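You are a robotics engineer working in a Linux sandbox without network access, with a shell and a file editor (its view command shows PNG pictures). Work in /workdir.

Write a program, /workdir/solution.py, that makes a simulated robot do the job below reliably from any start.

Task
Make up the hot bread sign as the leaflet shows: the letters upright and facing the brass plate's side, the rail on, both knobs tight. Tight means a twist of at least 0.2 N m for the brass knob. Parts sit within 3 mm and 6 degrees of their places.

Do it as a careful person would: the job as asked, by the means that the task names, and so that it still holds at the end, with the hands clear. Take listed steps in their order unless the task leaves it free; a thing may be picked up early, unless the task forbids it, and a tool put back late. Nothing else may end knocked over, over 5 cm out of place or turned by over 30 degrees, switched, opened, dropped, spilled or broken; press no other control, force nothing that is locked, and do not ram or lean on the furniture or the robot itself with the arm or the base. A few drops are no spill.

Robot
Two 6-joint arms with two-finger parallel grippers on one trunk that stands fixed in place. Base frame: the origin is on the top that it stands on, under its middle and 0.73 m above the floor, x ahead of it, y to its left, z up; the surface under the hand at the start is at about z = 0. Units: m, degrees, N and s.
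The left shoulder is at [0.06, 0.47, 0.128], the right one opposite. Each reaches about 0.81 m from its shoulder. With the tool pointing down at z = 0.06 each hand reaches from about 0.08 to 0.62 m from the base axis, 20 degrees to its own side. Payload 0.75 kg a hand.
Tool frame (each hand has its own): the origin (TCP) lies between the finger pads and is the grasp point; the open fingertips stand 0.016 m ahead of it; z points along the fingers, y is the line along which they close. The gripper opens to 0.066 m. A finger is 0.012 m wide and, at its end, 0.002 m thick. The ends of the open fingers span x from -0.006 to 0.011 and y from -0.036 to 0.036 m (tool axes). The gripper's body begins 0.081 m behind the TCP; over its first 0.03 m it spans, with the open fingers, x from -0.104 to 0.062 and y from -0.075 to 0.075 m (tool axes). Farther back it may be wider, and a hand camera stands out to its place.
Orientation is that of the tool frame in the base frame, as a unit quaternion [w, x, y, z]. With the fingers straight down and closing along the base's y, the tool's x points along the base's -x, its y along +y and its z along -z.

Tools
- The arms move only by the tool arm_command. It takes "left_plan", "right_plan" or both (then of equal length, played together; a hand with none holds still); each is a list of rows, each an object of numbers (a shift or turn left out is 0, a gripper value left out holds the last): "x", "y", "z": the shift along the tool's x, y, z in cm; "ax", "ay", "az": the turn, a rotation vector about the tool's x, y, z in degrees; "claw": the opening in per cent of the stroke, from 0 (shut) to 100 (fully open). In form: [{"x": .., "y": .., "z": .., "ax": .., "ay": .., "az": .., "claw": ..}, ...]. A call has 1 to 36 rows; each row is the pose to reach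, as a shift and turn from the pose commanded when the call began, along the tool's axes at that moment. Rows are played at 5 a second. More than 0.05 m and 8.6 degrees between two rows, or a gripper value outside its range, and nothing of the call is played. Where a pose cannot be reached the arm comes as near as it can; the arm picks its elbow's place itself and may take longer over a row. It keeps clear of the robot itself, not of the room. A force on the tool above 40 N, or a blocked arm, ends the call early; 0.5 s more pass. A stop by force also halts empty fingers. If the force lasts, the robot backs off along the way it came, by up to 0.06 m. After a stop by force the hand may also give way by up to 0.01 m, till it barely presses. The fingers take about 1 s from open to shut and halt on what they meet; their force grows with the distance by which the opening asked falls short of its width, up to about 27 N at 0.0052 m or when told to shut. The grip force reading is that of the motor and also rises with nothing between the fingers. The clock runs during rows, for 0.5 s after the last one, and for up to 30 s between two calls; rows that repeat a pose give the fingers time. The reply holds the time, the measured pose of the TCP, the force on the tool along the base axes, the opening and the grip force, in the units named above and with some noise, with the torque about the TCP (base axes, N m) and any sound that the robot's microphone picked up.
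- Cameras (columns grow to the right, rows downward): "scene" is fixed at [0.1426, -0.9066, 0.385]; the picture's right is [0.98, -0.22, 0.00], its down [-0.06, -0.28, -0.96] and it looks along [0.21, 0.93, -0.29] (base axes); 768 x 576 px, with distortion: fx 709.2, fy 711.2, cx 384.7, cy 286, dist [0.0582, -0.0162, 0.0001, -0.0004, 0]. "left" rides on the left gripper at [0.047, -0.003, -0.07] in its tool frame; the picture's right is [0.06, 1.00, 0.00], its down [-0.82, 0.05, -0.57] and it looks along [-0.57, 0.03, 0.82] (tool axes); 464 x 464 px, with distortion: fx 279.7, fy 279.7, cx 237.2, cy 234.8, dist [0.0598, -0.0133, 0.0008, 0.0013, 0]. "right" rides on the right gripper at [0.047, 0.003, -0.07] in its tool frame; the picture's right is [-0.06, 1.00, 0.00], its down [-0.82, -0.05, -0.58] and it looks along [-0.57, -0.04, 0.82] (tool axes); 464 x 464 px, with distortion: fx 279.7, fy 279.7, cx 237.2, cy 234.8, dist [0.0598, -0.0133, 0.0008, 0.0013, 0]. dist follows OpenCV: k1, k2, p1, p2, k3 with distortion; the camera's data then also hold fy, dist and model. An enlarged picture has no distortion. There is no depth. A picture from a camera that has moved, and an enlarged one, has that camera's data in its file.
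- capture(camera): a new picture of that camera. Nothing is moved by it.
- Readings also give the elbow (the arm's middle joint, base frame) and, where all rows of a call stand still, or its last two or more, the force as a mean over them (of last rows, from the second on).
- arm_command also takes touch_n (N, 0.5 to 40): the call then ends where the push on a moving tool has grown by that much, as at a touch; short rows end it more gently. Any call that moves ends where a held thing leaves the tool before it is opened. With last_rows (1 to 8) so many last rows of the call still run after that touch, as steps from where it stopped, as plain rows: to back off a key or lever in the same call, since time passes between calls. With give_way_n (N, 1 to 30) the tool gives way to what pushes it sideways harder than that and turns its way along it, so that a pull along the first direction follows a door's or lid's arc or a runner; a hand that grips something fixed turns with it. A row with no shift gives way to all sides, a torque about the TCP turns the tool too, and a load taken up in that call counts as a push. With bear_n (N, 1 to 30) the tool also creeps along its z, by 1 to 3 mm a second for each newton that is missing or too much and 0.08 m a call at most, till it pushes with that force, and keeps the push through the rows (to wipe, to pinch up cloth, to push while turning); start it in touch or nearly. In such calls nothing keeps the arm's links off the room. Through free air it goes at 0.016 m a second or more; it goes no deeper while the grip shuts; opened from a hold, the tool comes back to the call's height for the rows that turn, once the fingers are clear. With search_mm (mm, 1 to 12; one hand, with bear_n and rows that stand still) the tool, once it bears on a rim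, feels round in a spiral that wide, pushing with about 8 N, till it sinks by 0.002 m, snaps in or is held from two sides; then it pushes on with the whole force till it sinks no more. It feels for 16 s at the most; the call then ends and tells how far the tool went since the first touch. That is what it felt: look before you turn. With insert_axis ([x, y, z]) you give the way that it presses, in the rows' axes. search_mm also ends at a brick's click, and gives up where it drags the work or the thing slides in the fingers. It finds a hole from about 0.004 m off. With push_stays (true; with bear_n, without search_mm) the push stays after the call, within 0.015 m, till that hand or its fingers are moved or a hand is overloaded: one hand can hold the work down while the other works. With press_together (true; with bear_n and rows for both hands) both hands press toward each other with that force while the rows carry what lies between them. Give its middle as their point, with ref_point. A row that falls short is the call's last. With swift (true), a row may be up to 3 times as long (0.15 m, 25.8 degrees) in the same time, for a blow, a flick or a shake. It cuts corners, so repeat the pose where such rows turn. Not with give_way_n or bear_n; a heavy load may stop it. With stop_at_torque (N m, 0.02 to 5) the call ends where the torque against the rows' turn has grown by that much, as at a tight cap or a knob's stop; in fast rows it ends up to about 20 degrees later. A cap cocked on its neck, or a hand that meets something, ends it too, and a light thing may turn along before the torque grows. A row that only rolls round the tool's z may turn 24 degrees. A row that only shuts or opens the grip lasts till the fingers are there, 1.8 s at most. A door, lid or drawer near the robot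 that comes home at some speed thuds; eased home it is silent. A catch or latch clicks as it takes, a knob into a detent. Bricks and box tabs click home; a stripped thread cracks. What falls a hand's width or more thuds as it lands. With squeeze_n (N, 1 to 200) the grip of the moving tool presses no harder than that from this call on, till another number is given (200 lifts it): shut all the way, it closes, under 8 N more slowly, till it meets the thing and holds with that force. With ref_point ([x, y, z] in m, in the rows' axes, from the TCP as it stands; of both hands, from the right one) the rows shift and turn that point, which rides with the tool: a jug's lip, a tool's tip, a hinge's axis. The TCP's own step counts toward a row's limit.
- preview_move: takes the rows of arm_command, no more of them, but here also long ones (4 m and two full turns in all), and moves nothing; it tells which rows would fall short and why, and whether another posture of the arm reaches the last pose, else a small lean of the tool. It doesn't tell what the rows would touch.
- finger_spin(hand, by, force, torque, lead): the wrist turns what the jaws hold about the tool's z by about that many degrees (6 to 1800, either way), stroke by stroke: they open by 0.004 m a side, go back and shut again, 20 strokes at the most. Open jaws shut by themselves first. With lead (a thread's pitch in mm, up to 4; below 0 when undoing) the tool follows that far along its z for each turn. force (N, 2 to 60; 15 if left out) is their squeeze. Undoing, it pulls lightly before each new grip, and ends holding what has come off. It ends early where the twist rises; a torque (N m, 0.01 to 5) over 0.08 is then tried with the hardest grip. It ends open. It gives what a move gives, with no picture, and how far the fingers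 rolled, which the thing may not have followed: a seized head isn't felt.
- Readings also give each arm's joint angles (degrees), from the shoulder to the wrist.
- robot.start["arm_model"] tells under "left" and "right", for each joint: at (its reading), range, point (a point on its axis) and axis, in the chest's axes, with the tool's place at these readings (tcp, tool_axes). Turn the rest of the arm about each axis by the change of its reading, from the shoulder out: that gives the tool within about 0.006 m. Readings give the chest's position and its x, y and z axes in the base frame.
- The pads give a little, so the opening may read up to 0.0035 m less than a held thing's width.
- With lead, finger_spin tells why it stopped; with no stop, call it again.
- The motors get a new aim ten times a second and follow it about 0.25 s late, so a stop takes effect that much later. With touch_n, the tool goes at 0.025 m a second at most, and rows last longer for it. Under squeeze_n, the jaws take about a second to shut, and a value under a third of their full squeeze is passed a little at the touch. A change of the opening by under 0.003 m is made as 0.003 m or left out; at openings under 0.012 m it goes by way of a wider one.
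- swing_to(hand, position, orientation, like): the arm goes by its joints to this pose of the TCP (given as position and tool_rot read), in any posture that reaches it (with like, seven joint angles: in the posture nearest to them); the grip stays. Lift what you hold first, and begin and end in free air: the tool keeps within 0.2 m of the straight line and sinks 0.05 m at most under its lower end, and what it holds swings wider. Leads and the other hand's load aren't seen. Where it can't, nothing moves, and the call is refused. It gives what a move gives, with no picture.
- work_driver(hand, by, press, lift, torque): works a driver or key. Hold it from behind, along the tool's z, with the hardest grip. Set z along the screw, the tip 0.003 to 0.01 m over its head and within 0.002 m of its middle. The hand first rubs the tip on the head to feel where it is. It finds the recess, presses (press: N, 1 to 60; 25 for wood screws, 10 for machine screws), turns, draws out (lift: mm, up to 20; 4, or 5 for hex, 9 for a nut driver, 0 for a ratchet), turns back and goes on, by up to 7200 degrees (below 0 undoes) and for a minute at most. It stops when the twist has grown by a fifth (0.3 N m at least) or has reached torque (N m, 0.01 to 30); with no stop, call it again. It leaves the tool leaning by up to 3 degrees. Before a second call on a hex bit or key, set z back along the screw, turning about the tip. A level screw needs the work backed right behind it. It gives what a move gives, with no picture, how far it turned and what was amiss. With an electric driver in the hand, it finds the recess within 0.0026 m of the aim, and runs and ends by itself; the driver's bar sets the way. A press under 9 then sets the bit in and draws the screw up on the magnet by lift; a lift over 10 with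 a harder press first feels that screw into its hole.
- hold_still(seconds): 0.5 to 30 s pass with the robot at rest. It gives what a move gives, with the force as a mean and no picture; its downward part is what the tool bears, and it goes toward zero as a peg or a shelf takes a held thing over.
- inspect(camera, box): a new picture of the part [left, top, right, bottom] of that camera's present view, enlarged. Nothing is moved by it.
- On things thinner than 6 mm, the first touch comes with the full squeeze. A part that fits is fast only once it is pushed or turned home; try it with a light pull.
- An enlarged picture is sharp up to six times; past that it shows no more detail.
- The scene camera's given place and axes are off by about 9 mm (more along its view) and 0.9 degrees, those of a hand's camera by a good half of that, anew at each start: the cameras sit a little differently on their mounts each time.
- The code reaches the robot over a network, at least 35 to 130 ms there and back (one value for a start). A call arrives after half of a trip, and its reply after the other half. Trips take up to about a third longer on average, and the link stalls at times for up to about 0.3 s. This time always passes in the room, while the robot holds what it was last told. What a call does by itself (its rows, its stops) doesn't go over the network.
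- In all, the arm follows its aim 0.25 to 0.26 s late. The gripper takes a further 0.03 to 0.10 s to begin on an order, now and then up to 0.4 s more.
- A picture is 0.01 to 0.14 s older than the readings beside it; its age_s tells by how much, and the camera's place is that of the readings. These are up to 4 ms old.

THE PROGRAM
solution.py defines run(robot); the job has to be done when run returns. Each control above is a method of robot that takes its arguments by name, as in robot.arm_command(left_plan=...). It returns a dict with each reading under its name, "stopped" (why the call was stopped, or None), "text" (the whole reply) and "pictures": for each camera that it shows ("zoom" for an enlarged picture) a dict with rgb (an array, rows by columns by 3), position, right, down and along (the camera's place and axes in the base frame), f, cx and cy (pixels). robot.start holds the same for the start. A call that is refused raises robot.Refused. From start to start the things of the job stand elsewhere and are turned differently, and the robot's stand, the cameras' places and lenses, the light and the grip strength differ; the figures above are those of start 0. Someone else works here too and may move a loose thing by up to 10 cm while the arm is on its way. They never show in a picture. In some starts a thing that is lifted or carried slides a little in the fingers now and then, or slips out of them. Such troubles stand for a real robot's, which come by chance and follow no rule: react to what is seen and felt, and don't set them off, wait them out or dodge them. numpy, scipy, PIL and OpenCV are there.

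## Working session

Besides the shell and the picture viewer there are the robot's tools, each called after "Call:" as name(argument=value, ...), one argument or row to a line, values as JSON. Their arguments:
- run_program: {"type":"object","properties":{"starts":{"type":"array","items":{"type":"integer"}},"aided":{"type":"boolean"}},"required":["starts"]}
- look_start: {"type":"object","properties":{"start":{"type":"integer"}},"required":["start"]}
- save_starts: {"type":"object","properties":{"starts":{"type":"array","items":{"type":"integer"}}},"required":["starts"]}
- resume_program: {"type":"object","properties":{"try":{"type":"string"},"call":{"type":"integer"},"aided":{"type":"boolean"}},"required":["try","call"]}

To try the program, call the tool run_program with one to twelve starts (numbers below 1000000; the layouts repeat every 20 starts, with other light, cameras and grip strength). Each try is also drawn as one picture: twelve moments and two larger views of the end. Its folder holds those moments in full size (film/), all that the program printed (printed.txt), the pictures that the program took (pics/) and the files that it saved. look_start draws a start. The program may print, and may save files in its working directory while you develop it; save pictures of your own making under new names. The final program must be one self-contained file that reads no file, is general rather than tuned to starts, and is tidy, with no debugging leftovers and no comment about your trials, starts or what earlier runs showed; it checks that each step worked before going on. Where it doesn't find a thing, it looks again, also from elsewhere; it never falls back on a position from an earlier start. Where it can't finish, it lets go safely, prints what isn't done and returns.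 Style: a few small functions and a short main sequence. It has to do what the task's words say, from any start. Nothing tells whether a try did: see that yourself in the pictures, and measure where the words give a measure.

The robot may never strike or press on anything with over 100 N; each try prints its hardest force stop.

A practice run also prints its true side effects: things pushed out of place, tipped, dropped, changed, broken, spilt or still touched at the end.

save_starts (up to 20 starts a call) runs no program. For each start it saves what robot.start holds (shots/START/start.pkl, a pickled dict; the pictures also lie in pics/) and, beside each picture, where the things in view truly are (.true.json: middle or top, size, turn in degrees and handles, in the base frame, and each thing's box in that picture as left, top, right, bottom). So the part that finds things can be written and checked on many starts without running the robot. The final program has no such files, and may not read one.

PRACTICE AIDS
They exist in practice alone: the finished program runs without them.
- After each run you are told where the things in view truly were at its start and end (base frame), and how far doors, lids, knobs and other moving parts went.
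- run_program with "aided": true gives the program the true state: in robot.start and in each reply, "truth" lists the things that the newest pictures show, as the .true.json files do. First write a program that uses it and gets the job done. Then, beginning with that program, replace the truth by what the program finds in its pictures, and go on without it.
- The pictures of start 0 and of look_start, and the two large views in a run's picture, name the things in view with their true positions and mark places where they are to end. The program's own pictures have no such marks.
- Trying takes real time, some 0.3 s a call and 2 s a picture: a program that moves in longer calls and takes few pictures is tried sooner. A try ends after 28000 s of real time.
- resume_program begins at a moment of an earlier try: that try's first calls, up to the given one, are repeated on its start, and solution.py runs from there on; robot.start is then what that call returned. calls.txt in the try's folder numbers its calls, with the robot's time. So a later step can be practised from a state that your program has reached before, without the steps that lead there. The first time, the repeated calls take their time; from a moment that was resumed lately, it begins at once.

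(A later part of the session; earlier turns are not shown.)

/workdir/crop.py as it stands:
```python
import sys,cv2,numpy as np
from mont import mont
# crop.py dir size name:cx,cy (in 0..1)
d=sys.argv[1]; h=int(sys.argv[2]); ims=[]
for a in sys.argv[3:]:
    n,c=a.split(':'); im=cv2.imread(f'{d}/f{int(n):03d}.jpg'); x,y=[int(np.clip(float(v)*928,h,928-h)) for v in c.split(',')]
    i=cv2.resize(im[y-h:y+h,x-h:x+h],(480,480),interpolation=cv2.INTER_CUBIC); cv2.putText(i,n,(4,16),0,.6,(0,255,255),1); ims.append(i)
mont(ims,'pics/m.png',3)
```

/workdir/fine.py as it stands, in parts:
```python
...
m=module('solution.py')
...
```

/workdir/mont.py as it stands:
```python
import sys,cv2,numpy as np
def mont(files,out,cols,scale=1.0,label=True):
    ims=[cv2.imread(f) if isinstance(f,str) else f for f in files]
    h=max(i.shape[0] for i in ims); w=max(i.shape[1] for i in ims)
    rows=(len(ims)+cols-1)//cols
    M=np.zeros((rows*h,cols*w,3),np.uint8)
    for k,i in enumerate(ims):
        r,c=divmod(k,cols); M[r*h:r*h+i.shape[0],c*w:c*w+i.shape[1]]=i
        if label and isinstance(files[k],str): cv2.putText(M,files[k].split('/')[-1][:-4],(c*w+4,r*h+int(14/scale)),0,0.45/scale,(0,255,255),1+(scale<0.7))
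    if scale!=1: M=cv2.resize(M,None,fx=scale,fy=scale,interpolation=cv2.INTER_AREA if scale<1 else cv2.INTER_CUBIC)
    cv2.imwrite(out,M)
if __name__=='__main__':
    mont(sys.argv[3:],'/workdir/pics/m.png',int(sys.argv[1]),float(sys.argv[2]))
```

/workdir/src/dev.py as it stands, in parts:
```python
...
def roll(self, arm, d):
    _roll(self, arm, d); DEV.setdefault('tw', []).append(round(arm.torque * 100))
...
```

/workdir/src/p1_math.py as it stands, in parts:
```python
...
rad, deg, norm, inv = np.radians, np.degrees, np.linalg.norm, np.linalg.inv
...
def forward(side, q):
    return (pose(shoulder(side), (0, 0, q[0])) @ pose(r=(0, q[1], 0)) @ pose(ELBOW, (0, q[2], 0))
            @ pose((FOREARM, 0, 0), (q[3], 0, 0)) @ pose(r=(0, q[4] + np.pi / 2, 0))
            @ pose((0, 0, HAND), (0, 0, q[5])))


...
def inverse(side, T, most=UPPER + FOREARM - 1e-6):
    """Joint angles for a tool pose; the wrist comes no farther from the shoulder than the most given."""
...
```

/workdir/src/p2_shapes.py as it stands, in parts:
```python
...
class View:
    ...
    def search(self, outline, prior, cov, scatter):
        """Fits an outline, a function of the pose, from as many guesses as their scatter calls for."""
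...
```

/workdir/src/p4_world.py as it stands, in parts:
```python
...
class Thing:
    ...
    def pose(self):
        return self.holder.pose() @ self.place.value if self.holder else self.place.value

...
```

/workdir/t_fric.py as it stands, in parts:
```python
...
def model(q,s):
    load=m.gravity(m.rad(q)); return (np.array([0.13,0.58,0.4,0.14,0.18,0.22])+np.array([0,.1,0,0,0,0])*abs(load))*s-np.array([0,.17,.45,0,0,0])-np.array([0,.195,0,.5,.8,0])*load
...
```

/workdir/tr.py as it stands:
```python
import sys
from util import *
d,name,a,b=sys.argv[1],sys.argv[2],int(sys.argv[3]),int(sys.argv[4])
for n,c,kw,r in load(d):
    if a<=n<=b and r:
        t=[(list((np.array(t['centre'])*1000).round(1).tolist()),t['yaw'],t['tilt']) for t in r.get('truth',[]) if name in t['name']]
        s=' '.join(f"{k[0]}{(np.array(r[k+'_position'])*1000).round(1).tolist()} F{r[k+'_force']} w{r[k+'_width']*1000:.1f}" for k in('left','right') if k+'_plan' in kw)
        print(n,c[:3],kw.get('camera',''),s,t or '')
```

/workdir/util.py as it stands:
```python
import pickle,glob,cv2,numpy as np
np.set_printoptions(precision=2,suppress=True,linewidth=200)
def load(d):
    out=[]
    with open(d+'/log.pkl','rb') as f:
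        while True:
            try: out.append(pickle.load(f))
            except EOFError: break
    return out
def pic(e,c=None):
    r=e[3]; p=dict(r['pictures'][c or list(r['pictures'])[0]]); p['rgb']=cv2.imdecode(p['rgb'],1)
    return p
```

```bash
cd /workdir && export OMP_NUM_THREADS=1 OPENBLAS_NUM_THREADS=1 && python3 - <<'E'
from t_fric import *
np.set_printoptions(precision=2)
X=[]
for n,c,kw,r in load('runs/023_start121'):
    if 'right_plan' in kw:
        s='right'; q=m.deg(m.inverse(s,m.pose(r[s+'_position'],m.Rotation.from_quat(np.roll(r[s+'_tool_rot'],-1)).as_matrix()))); a=np.delete(r[s+'_joint angles'],2)-(0,0,90,0,0,0); X.append(q-a)
print(np.mean(X,0),np.std(X,0))
X=[];A=[]
for d,s,L in D:
    Y=[];Q=[];N=[]
    for n,a,rows,q0,q,t in L:
        last=rows[-1]-(rows[-2] if len(rows)>1 else a); sg=np.sign(last); ok=((q-q0)*sg>.25)&(abs(last)>.08)
        if ok[[1,2,4]].all() and len(rows)>1: Y.append((rows[-1]-q-model(q,sg))*(0,1,1,0,1,0)); Q.append(q); N.append(n)
    Y=(Y-np.median(Y,0)).clip(-1,1); Z=[]
    for y,q in zip(Y,Q):
        q=q*(0,1,1,0,1,0); T0=m.forward(s,m.rad(q)); T1=m.forward(s,m.rad(q+y)); Z.append([*(T1-T0)[[0,2],3]*1000,y.sum(),q[1],q[2]])
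    X+=Z; A+=[[*a[:3],*b[:3]] for a,b,n0,n1 in zip(Z,Z[1:],N,N[1:]) if n1-n0<3]
X=np.array(X); print(X.std(0)); print(np.corrcoef(X[:,:3].T)); print(np.diag(np.corrcoef(np.array(A).T)[:3,3:]))
for lo in range(-40,60,15):
    k=(X[:,3]>lo)&(X[:,3]<lo+15)
    if k.sum()>5: print(lo,k.sum(),X[k,:3].mean(0),X[k,:3].std(0))
E
```

```text
Traceback (most recent call last):
  File "<stdin>", line 6, in <module>
KeyError: 'right_position'
```

```bash
cd /workdir && export OMP_NUM_THREADS=1 OPENBLAS_NUM_THREADS=1 && python3 - <<'E'
from t_fric import *
np.set_printoptions(precision=2)
X=[]
for n,c,kw,r in load('runs/023_start121'):
    if 'right_plan' in kw and c=='arm_command':
        s='right'; q=m.deg(m.inverse(s,m.pose(r[s+'_position'],m.Rotation.from_quat(np.roll(r[s+'_tool_rot'],-1)).as_matrix()))); a=np.delete(r[s+'_joint angles'],2)-(0,0,90,0,0,0); X.append(q-a)
print(np.mean(X,0),np.std(X,0))
X=[];A=[]
for d,s,L in D:
    Y=[];Q=[];N=[]
    for n,a,rows,q0,q,t in L:
        last=rows[-1]-(rows[-2] if len(rows)>1 else a); sg=np.sign(last); ok=((q-q0)*sg>.25)&(abs(last)>.08)
        if ok[[1,2,4]].all() and len(rows)>1: Y.append((rows[-1]-q-model(q,sg))*(0,1,1,0,1,0)); Q.append(q); N.append(n)
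    Y=(Y-np.median(Y,0)).clip(-1,1); Z=[]
    for y,q in zip(Y,Q):
        q=q*(0,1,1,0,1,0); T0=m.forward(s,m.rad(q)); T1=m.forward(s,m.rad(q+y)); Z.append([*(T1-T0)[[0,2],3]*1000,y.sum(),q[1],q[2]])
    X+=Z; A+=[[*a[:3],*b[:3]] for a,b,n0,n1 in zip(Z,Z[1:],N,N[1:]) if n1-n0<3]
X=np.array(X); print(X.std(0)); print(np.corrcoef(X[:,:3].T)); print(np.diag(np.corrcoef(np.array(A).T)[:3,3:]))
for lo in range(-40,60,15):
    k=(X[:,3]>lo)&(X[:,3]<lo+15)
    if k.sum()>5: print(lo,k.sum(),X[k,:3].mean(0),X[k,:3].std(0))
E
```

```text
[-0.01 -0.01  0.    0.02 -0.02  0.04] [0.04 0.05 0.07 0.06 0.08 0.07]
[ 0.76  0.97  0.19 22.12 22.43]
[[ 1.    0.24 -0.16]
 [ 0.24  1.   -0.34]
 [-0.16 -0.34  1.  ]]
[0.15 0.29 0.11]
-40 545 [-0.18 -0.07  0.05] [0.73 0.93 0.18]
-25 550 [ 0.    0.15 -0.05] [0.91 1.14 0.22]
-10 563 [ 0.01  0.11 -0.02] [0.76 0.92 0.17]
5 473 [ 0.11  0.1  -0.02] [0.7  0.85 0.18]
20 680 [ 0.13  0.02 -0.04] [0.65 0.94 0.18]
35 69 [ 0.09  0.33 -0.05] [0.78 1.07 0.2 ]
```

```bash
cd /workdir && export OMP_NUM_THREADS=1 OPENBLAS_NUM_THREADS=1 && python3 - <<'E'
from t_fric import *
import re,collections
np.set_printoptions(precision=2)
X=[]
for d,s,L in D:
    Y=[];Q=[];N=[]
    for n,a,rows,q0,q,t in L:
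        last=rows[-1]-(rows[-2] if len(rows)>1 else a); sg=np.sign(last); ok=((q-q0)*sg>.25)&(abs(last)>.08)
        if ok[[1,2,4]].all(): Y.append((rows[-1]-q-model(q,sg))*(0,1,1,0,1,0)); Q.append(q); N.append(m.forward(s,m.rad(rows[-1]))[2,3]*1000)
    Y=(Y-np.median(Y,0)).clip(-1,1)
    for y,q,z in zip(Y,Q,N): X.append((z,(m.forward(s,m.rad(q+y))-m.forward(s,m.rad(q)))[2,3]*1000))
X=np.array(X); F=np.arange(.02,2,.001); P=np.abs(np.exp(2j*np.pi*F[:,None]*X[:,0])@(X[:,1]-X[:,1].mean()))/len(X); print(P.max(),1/F[P.argmax()],np.median(P))
cnt=collections.Counter()
for d in sorted(glob.glob('runs/023_*')):
    H={'l':[],'r':[]}; cur=None
    for l in open(d+'/dev.txt'):
        w=l.split()
        if w[1]=='ROUTE': cur=re.search(r"\{'(\w)",l)[1] if w[2]=='tile' and 'stops 0' in l else None; n=0
        elif w[1]=='PUSH': n+=1
        elif cur and w[1]=='let':
            p=np.array(re.search(r'\[(.*?)\]',l)[1].split(),float)
            if p[2]>10: H[cur].append(f"{min(p[0]-np.array(m.SLOT_X),key=abs):.1f},{p[1]:.1f}:{n-1}"); cnt[n-1]+=1
            cur=None
    print(d[-3:],'L',*H['l'],' R',*H['r'])
print(sorted(cnt.items()))
E
```

```text
0.11607796310470415 28.57142857142856 0.015510966332706426
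110 L 0.1,-0.4:1 0.0,-0.5:1 0.7,0.1:2 0.2,-0.3:2 0.4,-0.2:1 0.3,-0.6:1 0.0,-0.1:1  R -0.1,0.7:1 -0.5,0.4:1
113 L 0.0,0.5:1 -0.4,0.6:3  R -0.7,-0.1:1 0.2,-0.9:1 -0.2,-0.7:1 -0.1,-0.4:2 0.7,-1.2:1 -0.4,-0.6:1 -0.5,-0.2:1
114 L 0.3,0.4:1 -0.1,-0.1:1 0.3,0.2:3  R 0.3,-1.1:2 0.3,-0.5:4
115 L 0.4,0.4:1 0.4,0.0:2 0.1,-0.3:2 2.6,-0.3:12  R -0.9,-0.2:2 0.8,-0.5:2 0.4,-0.3:4 -0.9,0.3:1 -0.2,0.0:1
119 L -0.2,0.6:1 -0.1,0.1:1 0.4,0.6:2  R -0.3,-0.7:1 -0.5,-1.0:2 0.4,-0.9:4 0.7,-0.7:2 0.4,-0.7:2 0.4,-0.6:1
121 L -0.3,-0.4:1 -1.2,-0.5:11 0.1,-0.5:2 -0.5,-0.8:1 -1.3,-0.3:11 -0.4,-0.3:2  R -0.1,-0.1:1 -0.2,0.0:4 -0.8,0.2:1
122 L 0.0,-0.4:1 0.2,-0.6:1 -0.5,-0.3:1 0.3,-0.7:1 -0.1,-0.8:1  R 0.2,0.3:1 -0.3,0.2:1 2.2,-0.3:4 0.7,-0.6:1
123 L 0.3,0.0:1 -0.4,0.9:1 -0.9,0.3:3 -0.1,0.0:5 -1.1,-0.2:2 -0.6,0.2:2 0.1,1.0:1  R -0.8,-0.9:1 -0.5,-1.1:6
124 L -0.3,0.6:5 1.0,-0.3:4 -0.2,-0.1:1 -0.2,-0.9:1 -0.4,-0.3:1  R 0.8,-0.0:1 0.3,0.0:1 -0.1,-0.1:1 0.2,-0.2:1
125 L -1.0,-0.1:3 -0.9,-0.7:7 -0.3,0.1:1  R -0.5,-0.6:8 0.4,-0.4:1 0.4,-0.6:4 -0.5,-0.4:1 -0.5,-0.4:1 -0.3,-0.6:3
126 L 0.0,1.0:1 0.2,0.8:1 -0.7,0.1:3 0.0,0.8:2  R 0.1,0.0:2 0.3,-0.3:1 0.6,-0.4:4 0.4,-0.5:1 0.7,-0.5:2
127 L 0.1,-0.2:1 -0.2,0.3:2 -0.4,0.2:2 -0.2,0.2:1 -0.5,-0.0:3 -0.3,0.2:3 0.7,-0.1:1 0.0,0.3:1  R -1.1,-0.7:1
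[(1, 59), (2, 21), (3, 8), (4, 8), (5, 2), (6, 1), (7, 1), (8, 1), (11, 2), (12, 1)]
```

```bash
cd /workdir && f(){ awk -v a=$2 -v b=$3 '$1>=a && $1<=b' runs/023_start$1/dev.txt | grep -v "recognise\|settle\|sees base" | cut -c1-140; }; f 110 535 575; python3 tr.py runs/023_start110 knob 548 552 | cut -c1-150;  f 113 494 502;  python3 tr.py runs/023_start113 knob 498 501 | cut -c1-150; python3 crop.py runs/023_start110 130 552:.5,.3 568:.5,.3 $(awk '$1>535 && $1<549 && $4=="knob"{n=$1} END{print n}' runs/023_start110/dev.txt):.5,.45
```

```text
537 r sees knob 0.58/35 0.59/35 d[0.2 0. -0.2] [-0. -0. -0.] -> [1.7 0. 18.2] [-179.9 0.2 -150. ]
539 r sees knob 0.69/35 0.68/35 d[-0.1 -0. -0. ] [-0.1 0.2 0. ] -> [1.8 0. 18.2] [180. -0. -150.]
543 PUSH [(array([0.23, 0.68, -0.5 ]), [1.7, 4.5, 9.6])]
544 PUSH [(array([0.28, 0.67, 1.57]), [3.3, 15.4, 3.9])]
544 let go at [-191.4 0.4 90.6] [0.1 -0.1 -29.9] [(0.0249, [3.3, 15.4, 3.9])]
547 r sees knob 0.57/62 0.59/62 d[-0.2 -0.6 -0.1] [0. 0. 0.] -> [-192. -0. 91.] [0. -0. -30.]
550 r sees knob 0.81/62 0.79/62 d[0.3 0.4 -0. ] [0.1 -0.1 -0. ] -> [-192. 0. 91.] [0. -0. -30.]
552 r MISSES knob 0.51/62 0.58/62 -> [-192. 0. 91.] [0. -0. -30.]
552 TROUBLE the knob is no longer where it was
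564 r sees knob 0.76/62 0.76/62 d[-0.3 0.3 0.1] [0. 0. -0.] -> [-192. 0. 91.] [0. -0. -30.]
566 r sees knob 0.81/62 0.87/62 d[0.6 0.1 -0.1] [0. -0.1 0. ] -> [-191.9 0. 91. ] [0. -0.1 -30. ]
568 r MISSES knob 0.50/62 0.57/62 -> [-191.9 0. 91. ] [0. -0.1 -30. ]
568 TROUBLE the knob is no longer where it was
548 arm  r[190.2, -93.9, 193.9] F[0.1, 0.7, -8.4] w38.0 [([368.0, 380.0, 13.0], -139.0, 0), ([195.0, -102.0, 104.0], -158.0, 0)]
549 arm  r[190.5, -96.6, 199.8] F[-0.8, 1.2, -8.4] w38.0 [([368.0, 380.0, 13.0], -139.0, 0), ([195.0, -102.0, 104.0], -158.0, 0)]
550 cap right  [([368.0, 380.0, 13.0], -139.0, 0), ([195.0, -102.0, 104.0], -158.0, 0)]
551 arm  r[189.5, -95.6, 145.3] F[1.7, 1.4, 6.2] w38.0 [([368.0, 380.0, 13.0], -139.0, 0), ([195.0, -102.0, 104.0], -158.0, 0)]
552 cap right  [([368.0, 380.0, 13.0], -139.0, 0), ([195.0, -102.0, 104.0], -158.0, 0)]
495 r sees knob 0.66/35 0.69/35 d[0. -0. -0.1] [-0.1 -0.1 0. ] -> [1.8 0.1 20. ] [179.8 0.4 -180. ]
497 PUSH [(array([0.51, 0.34, -0.48]), [-1.1, 1.6, 6.9])]
498 PUSH [(array([0.43, 0.14, 0.92]), [4.4, 6.6, 12.5])]
498 let go at [191.6 -0.1 89.9] [0.2 -0. -180. ] [(0.0248, [4.4, 6.6, 12.5])]
501 r MISSES knob 0.50/62 0.53/62 -> [192. 0. 91.] [0. 0. 180.]
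501 TROUBLE the knob is no longer where it was
498 arm  r[252.0, -215.9, 109.5] F[4.4, 6.6, 12.5] w24.8 [([552.0, 267.0, 13.0], -41.0, 0), ([253.0, -220.0, 104.0], -69.0, 0)]
499 arm  r[251.7, -217.2, 108.8] F[-3.5, -6.5, -6.3] w37.8 [([552.0, 267.0, 13.0], -41.0, 0), ([253.0, -220.0, 104.0], -69.0, 0)]
500 arm  r[251.1, -216.3, 149.0] F[1.8, 0.1, -8.9] w37.8 [([552.0, 267.0, 13.0], -41.0, 0), ([253.0, -220.0, 104.0], -69.0, 0)]
501 cap right  [([552.0, 267.0, 13.0], -41.0, 0), ([253.0, -220.0, 104.0], -69.0, 0)]
```

View /workdir/pics/m.png

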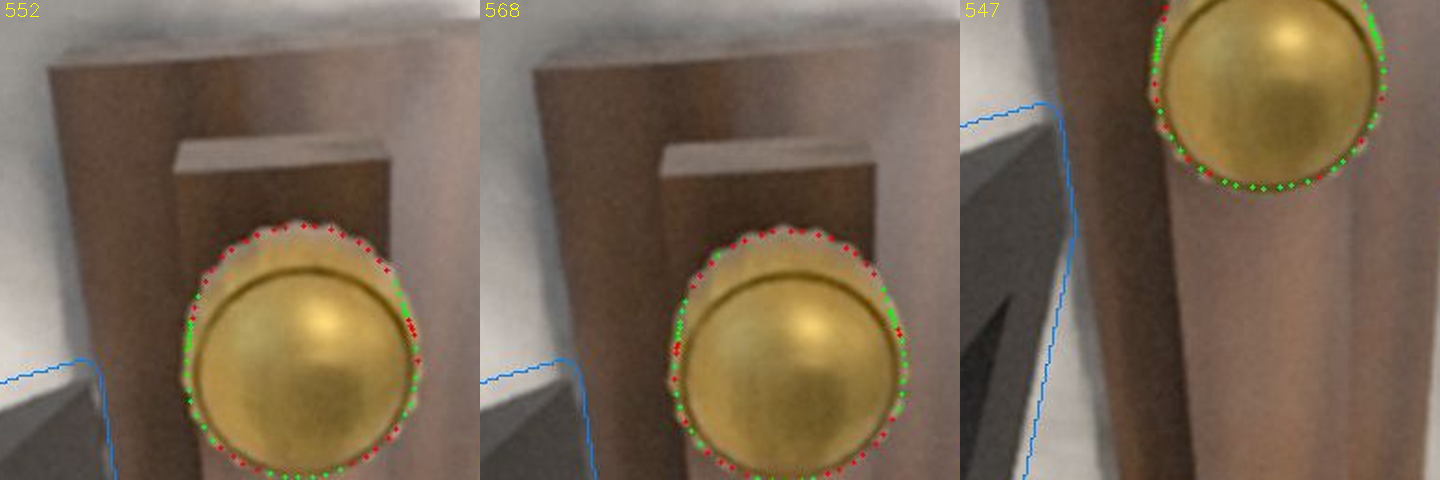

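```bash
cd /workdir && wc -l src/*.py && cat src/p1_math.py src/p2_shapes.py
```

```text
   112 src/dev.py
     1 src/e0.py
    37 src/e1.py
    16 src/e10.py
    18 src/e11.py
     8 src/e12.py
    17 src/e13.py
    25 src/e14.py
    47 src/e15.py
    39 src/e2.py
    48 src/e3.py
    20 src/e4.py
     7 src/e5.py
    46 src/e6.py
    36 src/e7.py
    17 src/e8.py
    16 src/e9.py
    76 src/kin.py
    17 src/log.py
    15 src/mv0.py
   202 src/p1_math.py
   268 src/p2_shapes.py
   198 src/p3_arm.py
   231 src/p4_world.py
   169 src/p5_plan.py
   180 src/p6_find.py
   358 src/p7_job.py
    40 src/seed.py
   109 src/vis0.py
  2373 total
"""Makes up the hot bread sign: nine letter tiles, the rail, two knobs.

The hand cameras fit the known outlines of the parts. One Kalman filter turns these fits into the
places of the parts and the errors of both arms, and every grip and every seat is steered by it.
"""
from collections import Counter, namedtuple
from contextlib import suppress
from functools import lru_cache
from itertools import permutations, product

import cv2
import numpy as np
from scipy.spatial import ConvexHull
from scipy.spatial.transform import Rotation

rad, deg, norm, inv = np.radians, np.degrees, np.linalg.norm, np.linalg.inv
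MM = 0.001


class Trouble(Exception):
    """A step did not go as planned."""


# ---------------------------------------------------------------- poses

def pose(p=(0, 0, 0), r=(0, 0, 0)):
    T, r = np.eye(4), np.asarray(r, float)
    T[:3, :3] = r if r.ndim == 2 else cv2.Rodrigues(r)[0]
    T[:3, 3] = p
    return T


def shift(x=0.0, y=0.0, z=0.0):
    """A shift in mm."""
    return pose(np.array([x, y, z]) * MM)


def turn(x=0.0, y=0.0, z=0.0):
    """A turn in degrees."""
    return pose(r=rad([x, y, z]))


def apply(T, points):
    return np.asarray(points) @ T[:3, :3].T + T[:3, 3]


def rotvec(T):
    return Rotation.from_matrix(T[:3, :3]).as_rotvec()


def twist(x):
    """The pose reached by the small screw motion x (shift, then rotation vector)."""
    return pose(pose(r=x[3:] / 2)[:3, :3] @ x[:3], x[3:])


def untwist(T):
    r = rotvec(T)
    return np.r_[pose(r=-r / 2)[:3, :3] @ T[:3, 3], r]


def between(A, B, part):
    D = inv(A) @ B
    return A @ pose(D[:3, 3] * part, rotvec(D) * part)


def downward(x, y, z, yaw, tilt=0):
    """Tool pose with the fingers down and the camera looking toward yaw; tilt swings the fingers that way."""
    return shift(x, y, z) @ turn(z=yaw) @ turn(y=180 - tilt)


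def heading(T):
    return deg(np.arctan2(T[1, 0], T[0, 0]))


def rolled(T, like):
    """The pose T, turned about its level x axis until the same side is up as in the other pose."""
    return T @ turn(x=deg(np.arctan2(like[2, 1], like[2, 2]) - np.arctan2(T[2, 1], T[2, 2])))


def spread(mm, degrees):
    """Covariance of a pose from its standard deviations."""
    return np.diag(np.r_[np.broadcast_to(mm, 3) * MM, rad(np.broadcast_to(degrees, 3))] ** 2)


def carried(T, cov):
    """Rewrites the covariance of a pose from the frame T into the frame that T is given in."""
    R = T[:3, :3]
    A = np.block([[R, np.cross(T[:3, 3], R.T).T], [np.zeros((3, 3)), R]])
    return A @ cov @ A.T


# ---------------------------------------------------------------- kinematics

SIDE = {"left": 1, "right": -1}
ELBOW, FOREARM, HAND = np.array([0.05955, 0, 0.3]), 0.3, 0.1997
UPPER, CRANK, STRETCH = norm(ELBOW), np.arctan2(ELBOW[0], ELBOW[2]), 0.602


def shoulder(side):
    return np.array([0.06, 0.47 * SIDE[side], 0.128])


def forward(side, q):
    return (pose(shoulder(side), (0, 0, q[0])) @ pose(r=(0, q[1], 0)) @ pose(ELBOW, (0, q[2], 0))
            @ pose((FOREARM, 0, 0), (q[3], 0, 0)) @ pose(r=(0, q[4] + np.pi / 2, 0))
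            @ pose((0, 0, HAND), (0, 0, q[5])))


def wrist(side, T):
    return T[:3, 3] - HAND * T[:3, 2] - shoulder(side)


def inverse(side, T, most=UPPER + FOREARM - 1e-6):
    """Joint angles for a tool pose; the wrist comes no farther from the shoulder than the most given."""
    w = wrist(side, T)
    d = np.clip(norm(w), 0.05, most)
    waist = np.arctan2(w[1], w[0])
    lean = np.arctan2(norm(w[:2]), w[2]) - np.arccos((UPPER**2 + d**2 - FOREARM**2) / (2 * UPPER * d)) - CRANK
    bend = np.arccos((d**2 - UPPER**2 - FOREARM**2) / (2 * UPPER * FOREARM)) + CRANK - np.pi / 2
    R = pose(r=(0, -lean - bend, 0)) @ pose(r=(0, 0, -waist)) @ T
    return np.array([waist, lean, bend, np.arctan2(R[1, 2], -R[2, 2]), np.arccos(np.clip(R[0, 2], -1, 1)),
                     np.arctan2(R[0, 1], -R[0, 0])])


def gravity(q):
    """Rough torque (N m) of the arm's own weight on each joint."""
    hand = 0.5 * (np.cos(q[1] + q[2]) * np.cos(q[4]) - np.sin(q[1] + q[2]) * np.sin(q[4]) * np.cos(q[3]))
    fore = 2.96 * np.cos(q[1] + q[2]) + hand
    return np.array([0, 5.6 * np.sin(q[1] + CRANK) + fore, fore, -0.5 * np.sin(q[3]) * np.sin(q[4]), hand, 0])


# ---------------------------------------------------------------- estimation

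class Unknown:
    """Six uncertain numbers: a pose, or one value for each joint."""

    def __init__(self, value):
        self.value = value

    def move(self, x):
        self.value = self.value @ twist(x) if self.value.ndim == 2 else self.value + x


class Belief:
    """Kalman filter over a changing set of unknowns."""

    def __init__(self):
        self.items, self.cov = [], np.zeros((0, 0))

    def rows(self, item):
        k = 6 * self.items.index(item)
        return slice(k, k + 6)

    def loosen(self, item, cov):
        if item not in self.items:
            self.items.append(item)
            self.cov = np.pad(self.cov, (0, 6))
        self.cov[self.rows(item), self.rows(item)] += cov

    def fix(self, item):
        if item in self.items:
            self.cov = np.delete(np.delete(self.cov, self.rows(item), 0), self.rows(item), 1)
            self.items.remove(item)

    def checkpoint(self):
        """Gives a function that brings the belief back to what it is now."""
        items, values, cov = list(self.items), [item.value for item in self.items], self.cov.copy()

        def undo():
            self.items, self.cov = list(items), cov.copy()
            for item, value in zip(items, values):
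                item.value = value

        return undo

    def fade(self, item, keep, cov):
        """Forgets a part of what is known about a small pose error."""
        item.value = twist(keep * untwist(item.value))
        self.cov[self.rows(item)] *= keep
        self.cov[:, self.rows(item)] *= keep
        self.loosen(item, (1 - keep**2) * cov)

    def slope(self, model):
        back, columns = inv(model()), []
        for item, x in product(self.items, np.eye(6) * 1e-5):
            kept = item.value
            item.move(x)
            D = model() @ back
            columns.append(np.r_[D[:3, 3], D[2, 1], D[0, 2], D[1, 0]] / 1e-5)
            item.value = kept
        return np.array(columns).T

    def correct(self, model, J, fitted, information):
        """Takes over a pose that was fitted with this belief as its prior."""
        S = J @ self.cov @ J.T + 1e-12 * np.eye(6)
        gain = self.cov @ J.T @ inv(S)
        for _ in range(3):
            x = gain @ untwist(fitted @ inv(model()))
            for item in self.items:
                item.move(x[self.rows(item)])
        self.cov -= gain @ (S - inv(inv(S) + information)) @ gain.T
        self.cov = (self.cov + self.cov.T) / 2


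# ---------------------------------------------------------------- shapes (sizes in mm)

# Two ways in which the colour may change outward across an edge, each as weights of red, green and blue.
WOOD, HOLE = (-0.2, 0.6, 0.6, -2.0, 1.5, 0.7), (-1.8, 1.3, 0.9, 1.0, -0.3, -1.0)
IVORY, BRASS = (-2.0, -1.0, 4.1, 0.0, -0.7, -0.7), (-0.2, -0.9, 1.1) * 2
DARK, PAPER = (0.5, 0.3, 0.2) * 2, (-0.5, -0.5, -0.3) * 2
POINT, TANGENT, OUTWARD, FACE_A, FACE_B = (slice(k, k + 3) for k in range(0, 15, 3))
TONE = slice(15, 21)


def edge(a, b, outward, faces, tone, step):
    """Samples along an edge. It shows where just one of its two faces looks toward the camera."""
    a, b = np.array(a, float), np.array(b, float)
    count = max(1, round(norm((b - a) / step)))
    points = a + np.outer((np.arange(count) + 0.7) / (count + 0.4), b - a)
    return np.c_[points * MM, np.tile([*(b - a) / norm(b - a), *outward, *faces[0], *faces[1], *tone], (count, 1))]


def mark(corners, normal, tone, step=3):
    """A closed outline on a face."""
    corners, out = np.array(corners, float), []
    for a, b in zip(corners, np.roll(corners, 1, 0)):
        outward = np.cross(b - a, normal) / norm(b - a)
        outward *= np.sign(outward @ (a - corners.mean(0)))
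        out.append(edge(a, b, outward, (normal, (0, 0, 0)), tone, step))
    return np.vstack(out)


def box(x, y, z):
    return list(product(x, y, z))


def oblong(x, y, z, half_x, half_y):
    return [(x + i * half_x, y + j * half_y, z) for i, j in ((-1, -1), (1, -1), (1, 1), (-1, 1))]


def rings(x, *profile, count=24):
    return [(x + r * np.cos(a), r * np.sin(a), z) for r, z in profile for a in np.arange(count) * 2 * np.pi / count]


class Shape:
    """Convex solids, each given as (corners, tone), and marks on them."""

    def __init__(self, solids, marks=(), step=5):
        self.solids, edges = [], list(marks)
        for corners, tone in solids:
            hull = ConvexHull(corners)
            normals = hull.equations[:, :3]
            self.solids.append(np.unique(hull.equations.round(5), axis=0) * (1, 1, 1, MM))
            for i, k in product(range(len(normals)), range(3)):
                j = hull.neighbors[i, k]
                if i < j and normals[i] @ normals[j] < 0.999:
                    ends = hull.points[np.delete(hull.simplices[i], k)]
                    edges.append(edge(*ends, normals[i] + normals[j], normals[[i, j]], tone, step))
        self.edges = np.vstack(edges)
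        points = self.edges[:, POINT]
        self.points = points[np.unique((points / 0.008).round(), axis=0, return_index=True)[1]]
        self.middle, self.size = (points.min(0) + points.max(0)) / 2, np.ptp(points, axis=0)

    def gaps(self, points):
        """About how far each point is from the shape, up to 0.05 m."""
        out = np.full(points.shape[:-1], 0.05)
        near = (np.abs(points - self.middle) < self.size / 2 + 0.05).all(-1)
        for planes in self.solids if near.any() else ():
            out[near] = np.minimum(out[near], (points[near] @ planes[:, :3].T + planes[:, 3]).max(1))
        return out

    def lying(self, *turns):
        """For each turn, the pose in which the shape lies on the table with its middle over the origin."""
        return [pose((*-apply(T, self.middle)[:2], -apply(T, self.edges[:, POINT])[:, 2].min())) @ T for T in turns]

    def hides(self, points, eye):
        hidden = np.zeros(len(points), bool)
        for planes in self.solids:
            start, end = (p @ planes[:, :3].T + planes[:, 3] + 0.2 * MM for p in (points, eye))
            crossing = start / (start - end + 1e-12)
            hidden |= np.where(end < start, crossing, 0).max(1) < np.where(end < start, 1, crossing).min(1)
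        return hidden


# Each part has x along its length, its front toward -y and its underside at z = 0.
WORD = "PÃOQUENTE"
SLOT_X = [36 * (k - 4) + (11 if k > 2 else -11) for k in range(9)]
RACK_SEATS = [(x, y, z) for y, z in ((-30, 6), (30, 26)) for x in (-46, 0, 46)]
POST_X, BASE_TOP, SLOT_FLOOR, POST_SHOULDER, RAIL_TOP, POST_TIP, REST_TOP = 192, 28, 16, 69.5, 85.5, 96.5, 18

# The letters as lines of x, z pairs.
STROKES = {"A": [(-8, -11, 0, 13, 8, -11), (-5, -4, 5, -4)], "F": [(8, 11, -8, 11, -8, -11), (-8, 0, 5, 0)],
           "N": [(-8, -11, -8, 11, 8, -11, 8, 11)], "P": [(-8, -11, -8, 11, 4, 11, 8, 5, 4, -1, -8, -1)],
           "O": [(0, 11, 6, 8, 9, 0, 6, -8, 0, -11, -6, -8, -9, 0, -6, 8, 0, 11)],
           "T": [(-8, 11, 8, 11), (0, 11, 0, -11)], "U": [(-8, 11, -8, -5, -4, -11, 4, -11, 8, -5, 8, 11)]}
STROKES |= {letter: STROKES[like] + [line] for letter, like, line in (
    ("Ã", "A", (-6, 16, -2, 18, 2, 16, 6, 18)), ("E", "F", (-8, -11, 8, -11)), ("Q", "O", (2, -4, 10, -13)),
    ("R", "P", (1, -1, 8, -12)))}

BASE = Shape([(box((-212, 212), (-38, 38), (1.4, BASE_TOP)), WOOD)]
             + [(rings(s * POST_X, (7, BASE_TOP), (7, POST_SHOULDER)), BRASS) for s in (-1, 1)]
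             + [(rings(s * POST_X, (2.95, POST_SHOULDER), (2.95, 95.3), (1.9, POST_TIP), count=12), BRASS)
                for s in (-1, 1)],
             [mark(oblong(x, 0, BASE_TOP, 16.3, 4.3), (0, 0, 1), DARK) for x in SLOT_X])
RACK = Shape([(box((-74, 74), (-60, 0), (0, 16)), WOOD), (box((-74, 74), (0, 60), (0, 36)), WOOD)])
RACK.edges = RACK.edges[np.abs(RACK.edges[:, 1]) > MM]
TILE = Shape([(box((-16, 16), (-2.8, 2.8), (1.2, 56.8)) + box((-14.8, 14.8), (-4, 4), (1.2, 56.8))
               + box((-14.8, 14.8), (-2.8, 2.8), (0, 58)), IVORY)], step=(2.2, 0.8, 2.2))
RAIL = Shape([(box((-208, 208), (-13, 13), (0, 16)), WOOD)],
             [mark(rings(s * POST_X, (3.6, 8 + 8 * up), count=16), (0, 0, up), HOLE)
              for s, up in product((-1, 1), repeat=2)], step=4)
REST = Shape([(box((-130, 130), (-35, 35), (0, 6)), WOOD)]
             + [(box((110 * s, 124 * s), (-35, 35), (5, REST_TOP)), WOOD) for s in (-1, 1)])
KNOB = Shape([(rings(0, (8, 0), (8, 9)), BRASS),
              (rings(0, (12.6, 8), (12.6, 19.7), (8, 23.8), (4.5, 25.3), (1, 25.8)), BRASS)], step=1.7)
SHEET = turn(x=60.5)
LEAFLET = Shape([([*apply(SHEET, oblong(0, 151, 0, 210, 151)), (-200, 150, 0), (200, 150, 0)], PAPER)],
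                [mark(apply(SHEET, oblong(101 * k - 151.5, y, 0, 48.5, 64)), SHEET[:3, 2], PAPER, step=12)
                 for k, y in product(range(4), (74, 206))], step=12)
FIXTURES = Shape([(rings(0, (50, 0), (50, 45), (34, 105), count=12), DARK),
                  (rings(0, (22, 90), count=8) + rings(-130, (22, 500), count=8), DARK)]
                 + [(np.add(rings(60, (r, 0), (r, z), count=12), (0, y, 0)), DARK)
                    for y in (-470, 470) for r, z in ((104, 14), (60, 170))], step=15)
PALM_PARTS = [box((-30, 30), (-75, 75), (-112, -75)), box((-35, 35), (-38, 38), (-230, -75)),
              box((-108, 0), (-24, 24), (-142, -93)), box((0, 63), (-12, 12), (-92, -66))]
PALM = np.vstack(PALM_PARTS) * MM


def finger_edges(width):
    out = []
    for s in (-1, 1):
        near, far, root, tip, back = ((x, s * (width / MM / 2 + y), z) for x, y, z in (
            (8.68, -0.16, 16), (-1.24, -0.16, 16), (-20.08, 5.11, -35), (8.9, 1.21, 16), (15.91, 17.34, -20)))
        for a, b, outward, step in ((near, far, (0, -s, 0), 1.2), (far, root, (0, -s, 0), 2.5), (tip, back, (1, 0, 0), 2)):
            out.append(edge(a, b, outward, np.zeros((2, 3)), DARK, step))
    return np.vstack(out)


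def finger_corners(width, s):
    corners = np.array([(9, 0, 16), (-1.5, 0, 16), (9, 1.5, 16), (16.5, 18, -21), (16, 3.5, -21), (21, 22, -30),
                        (21, 4.5, -30), (-22, 5.5, -40), (-22, 25, -40), (21, 25, -50), (21, 6, -50),
                        (-32, 8, -70), (-32, 30, -70), (15, 8, -70), (15, 30, -70)]) * MM
    return (corners + (0, width / 2, 0)) * (1, s, 1)


@lru_cache(maxsize=None)
def hand_shape(width):
    fingers = [finger_corners(width, s) / MM for s in (-1, 1)]
    return Shape([(corners, DARK) for corners in fingers + PALM_PARTS], step=8)


# ---------------------------------------------------------------- pictures

# The share of the edge samples in view that lie on an edge, their count, how far the correction x has moved
# them and how sure it is.
Fit = namedtuple("Fit", "share count moved x information")
NO_FIT = Fit(0.0, 0, 0.0, np.zeros(6), np.zeros((6, 6)))


def evidence(fit):
    return (fit.share - 0.3) * fit.count


def merit(fit):
    """The farther a fit lies from what was expected, the better it has to be."""
    return fit.share - min(0.2, 20 * fit.moved)


class View:
    """One picture of a hand camera."""

    def __init__(self, picture):
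        self.rgb = picture["rgb"].astype(np.float32)
        self.focal = np.array([picture["f"], picture.get("fy", picture["f"])])
        self.centre = np.array([picture["cx"], picture["cy"]])
        self.dist = picture.get("dist", np.zeros(5))
        axes = np.array([picture["right"], picture["down"], picture["along"]]).T
        self.reading = pose(picture["position"], Rotation.from_matrix(axes).as_matrix())
        self.clear = np.ones(self.rgb.shape[:2], np.uint8)

    def project(self, T, points):
        P = apply(T, points)
        x, y = (P[:, :2] / np.maximum(P[:, 2:], 1e-4)).T
        r = np.minimum(x * x + y * y, 2.0)
        k1, k2, p1, p2, k3 = self.dist
        g = 1 + r * (k1 + r * (k2 + r * k3)) + 2 * (p1 * y.clip(-2, 2) + p2 * x.clip(-2, 2))
        return (np.c_[x * g + p2 * r, y * g + p1 * r] * self.focal + self.centre).clip(-9000, 9000)

    def blank(self, image, T, corners):
        """Zeroes the pixels that a convex body covers, with a margin."""
        ahead = corners[apply(T, corners)[:, 2] > 0.005]
        if len(ahead):
            outline = cv2.convexHull(self.project(T, ahead).astype(np.int32))
            cv2.fillConvexPoly(image, outline, 0)
            cv2.polylines(image, [outline], True, 0, 6)

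    def shows(self, pixels):
        last = np.array(self.clear.shape[::-1]) - 1
        u, v = pixels.clip(0, last).round().astype(int).T
        return (pixels > 3).all(1) & (pixels < last - 3).all(1) & (self.clear[v, u] > 0)

    def colours(self, pixels):
        return cv2.remap(self.rgb, pixels.astype(np.float32), None, cv2.INTER_LINEAR, borderMode=cv2.BORDER_REPLICATE)

    def tints(self):
        """Hue and saturation of each pixel, with the marble top as white."""
        logs = np.log(cv2.GaussianBlur(self.rgb, (0, 0), 1) + 6)
        near = logs[:len(logs) // 3].reshape(-1, 3)
        red, green, blue = np.moveaxis(logs - np.median(near[near[:, 1] >= np.median(near[:, 1])], 0), 2, 0)
        return deg(np.arctan2(green - blue, red - green)), np.hypot(green - blue, red - green) + 1e-6

    def match(self, T, edges, reach):
        """For each edge sample: the best edge pixel across it, the direction across, and how clear it is."""
        pixels = self.project(T, edges[:, POINT])
        along, out = (self.project(T, edges[:, POINT] + 1e-4 * edges[:, k]) - pixels for k in (TANGENT, OUTWARD))
        along /= norm(along, axis=1, keepdims=True) + 1e-12
        across = along[:, ::-1] * (-1, 1)
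        across[(across * out).sum(1) < 0] *= -1
        steps = np.arange(-reach - 2, reach + 2.1, 0.5)
        line = pixels[:, None] + steps[:, None] * across[:, None]
        rgb = sum(self.colours(line + k * along[:, None]) for k in (-1, 0, 1)) / 3
        v = rgb @ edges[:, TONE].reshape(-1, 2, 3).transpose(0, 2, 1)
        rise = (v[:, 3:-1] + v[:, 4:] - v[:, 1:-3] - v[:, :-4]).max(2) / 3
        before, at, after = rise[:, :-2], rise[:, 1:-1], rise[:, 2:]
        strength = np.minimum(at / (rgb[:, 3:-3].mean(2) + 12), 0.25) * ((at >= before) & (at > after))
        best = np.arange(len(edges)), (strength * np.exp(-0.5 * (steps[3:-3] / reach) ** 2)).argmax(1)
        fine = 0.25 * (after - before)[best] / np.maximum((2 * at - before - after)[best], 1e-6)
        offset = steps[3:-3][best[1]] + fine.clip(-0.5, 0.5)
        return pixels + offset[:, None] * across, across, ((strength[best] - 0.02) / 0.06).clip(0, 1)

    def fit(self, edges, prior, cov, x, reaches):
        """Pulls the pose twist(x) @ prior onto the picture."""
        stiffness = inv(cov)
        for reach in reaches:
            seen = edges[self.shows(self.project(twist(x) @ prior, edges[:, POINT]))]
            if len(seen) < 10:
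                return NO_FIT
            hits, across, clarity = self.match(twist(x) @ prior, seen, reach)

            def gaps(y):
                return ((self.project(twist(y) @ prior, seen[:, POINT]) - hits) * across).sum(1)

            r, step = gaps(x), np.zeros(6)
            J = np.array([(gaps(x + d) - r) / 1e-5 for d in np.eye(6) * 1e-5]).T
            for softness in (1, 0.5, 0.3, 0.25):
                weight = 0.5 * clarity / (1 + ((r + J @ step) / max(softness * reach, 1.0)) ** 2) ** 2
                information = (J.T * weight) @ J
                step = -np.linalg.solve(information + stiffness, J.T @ (weight * r) + stiffness @ x)
            x = x + step
        share = (clarity * (np.abs(r + J @ step) < 1.2)).mean() - 0.002 * x @ stiffness @ x
        expected = apply(prior, seen[:, POINT])
        return Fit(share, len(seen), norm(apply(twist(x), expected) - expected, axis=1).mean(), x, information)

    def search(self, outline, prior, cov, scatter):
        """Fits an outline, a function of the pose, from as many guesses as their scatter calls for."""
        edges = outline(prior)
        pixels = self.project(prior, edges[:, POINT])
        seen = self.shows(pixels)
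        if seen.sum() < 10:
            return NO_FIT
        guesses = np.random.default_rng(0).normal(size=(120, 6)) @ np.linalg.cholesky(scatter).T
        guesses[0] = 0
        blur = np.mean([norm(self.project(twist(x) @ prior, edges[seen, POINT]) - pixels[seen], axis=1)
                        for x in guesses[1:9]])
        thinned = edges[::1 + seen.sum() // 200]
        best = max((self.fit(thinned, prior, cov, x, (10, 6, 3) if blur > 3 else (5, 3))
                    for x in guesses[:1 + int(blur**2 / 4)]), key=evidence)
        for reach in (32, 20, 12) if blur > 6 else ():
            best = max(best, self.fit(thinned, prior, cov, best.x, (reach, reach, 10, 6, 3)), key=evidence)
        return self.fit(outline(twist(best.x) @ prior), prior, cov, best.x, (4, 3, 2))
```

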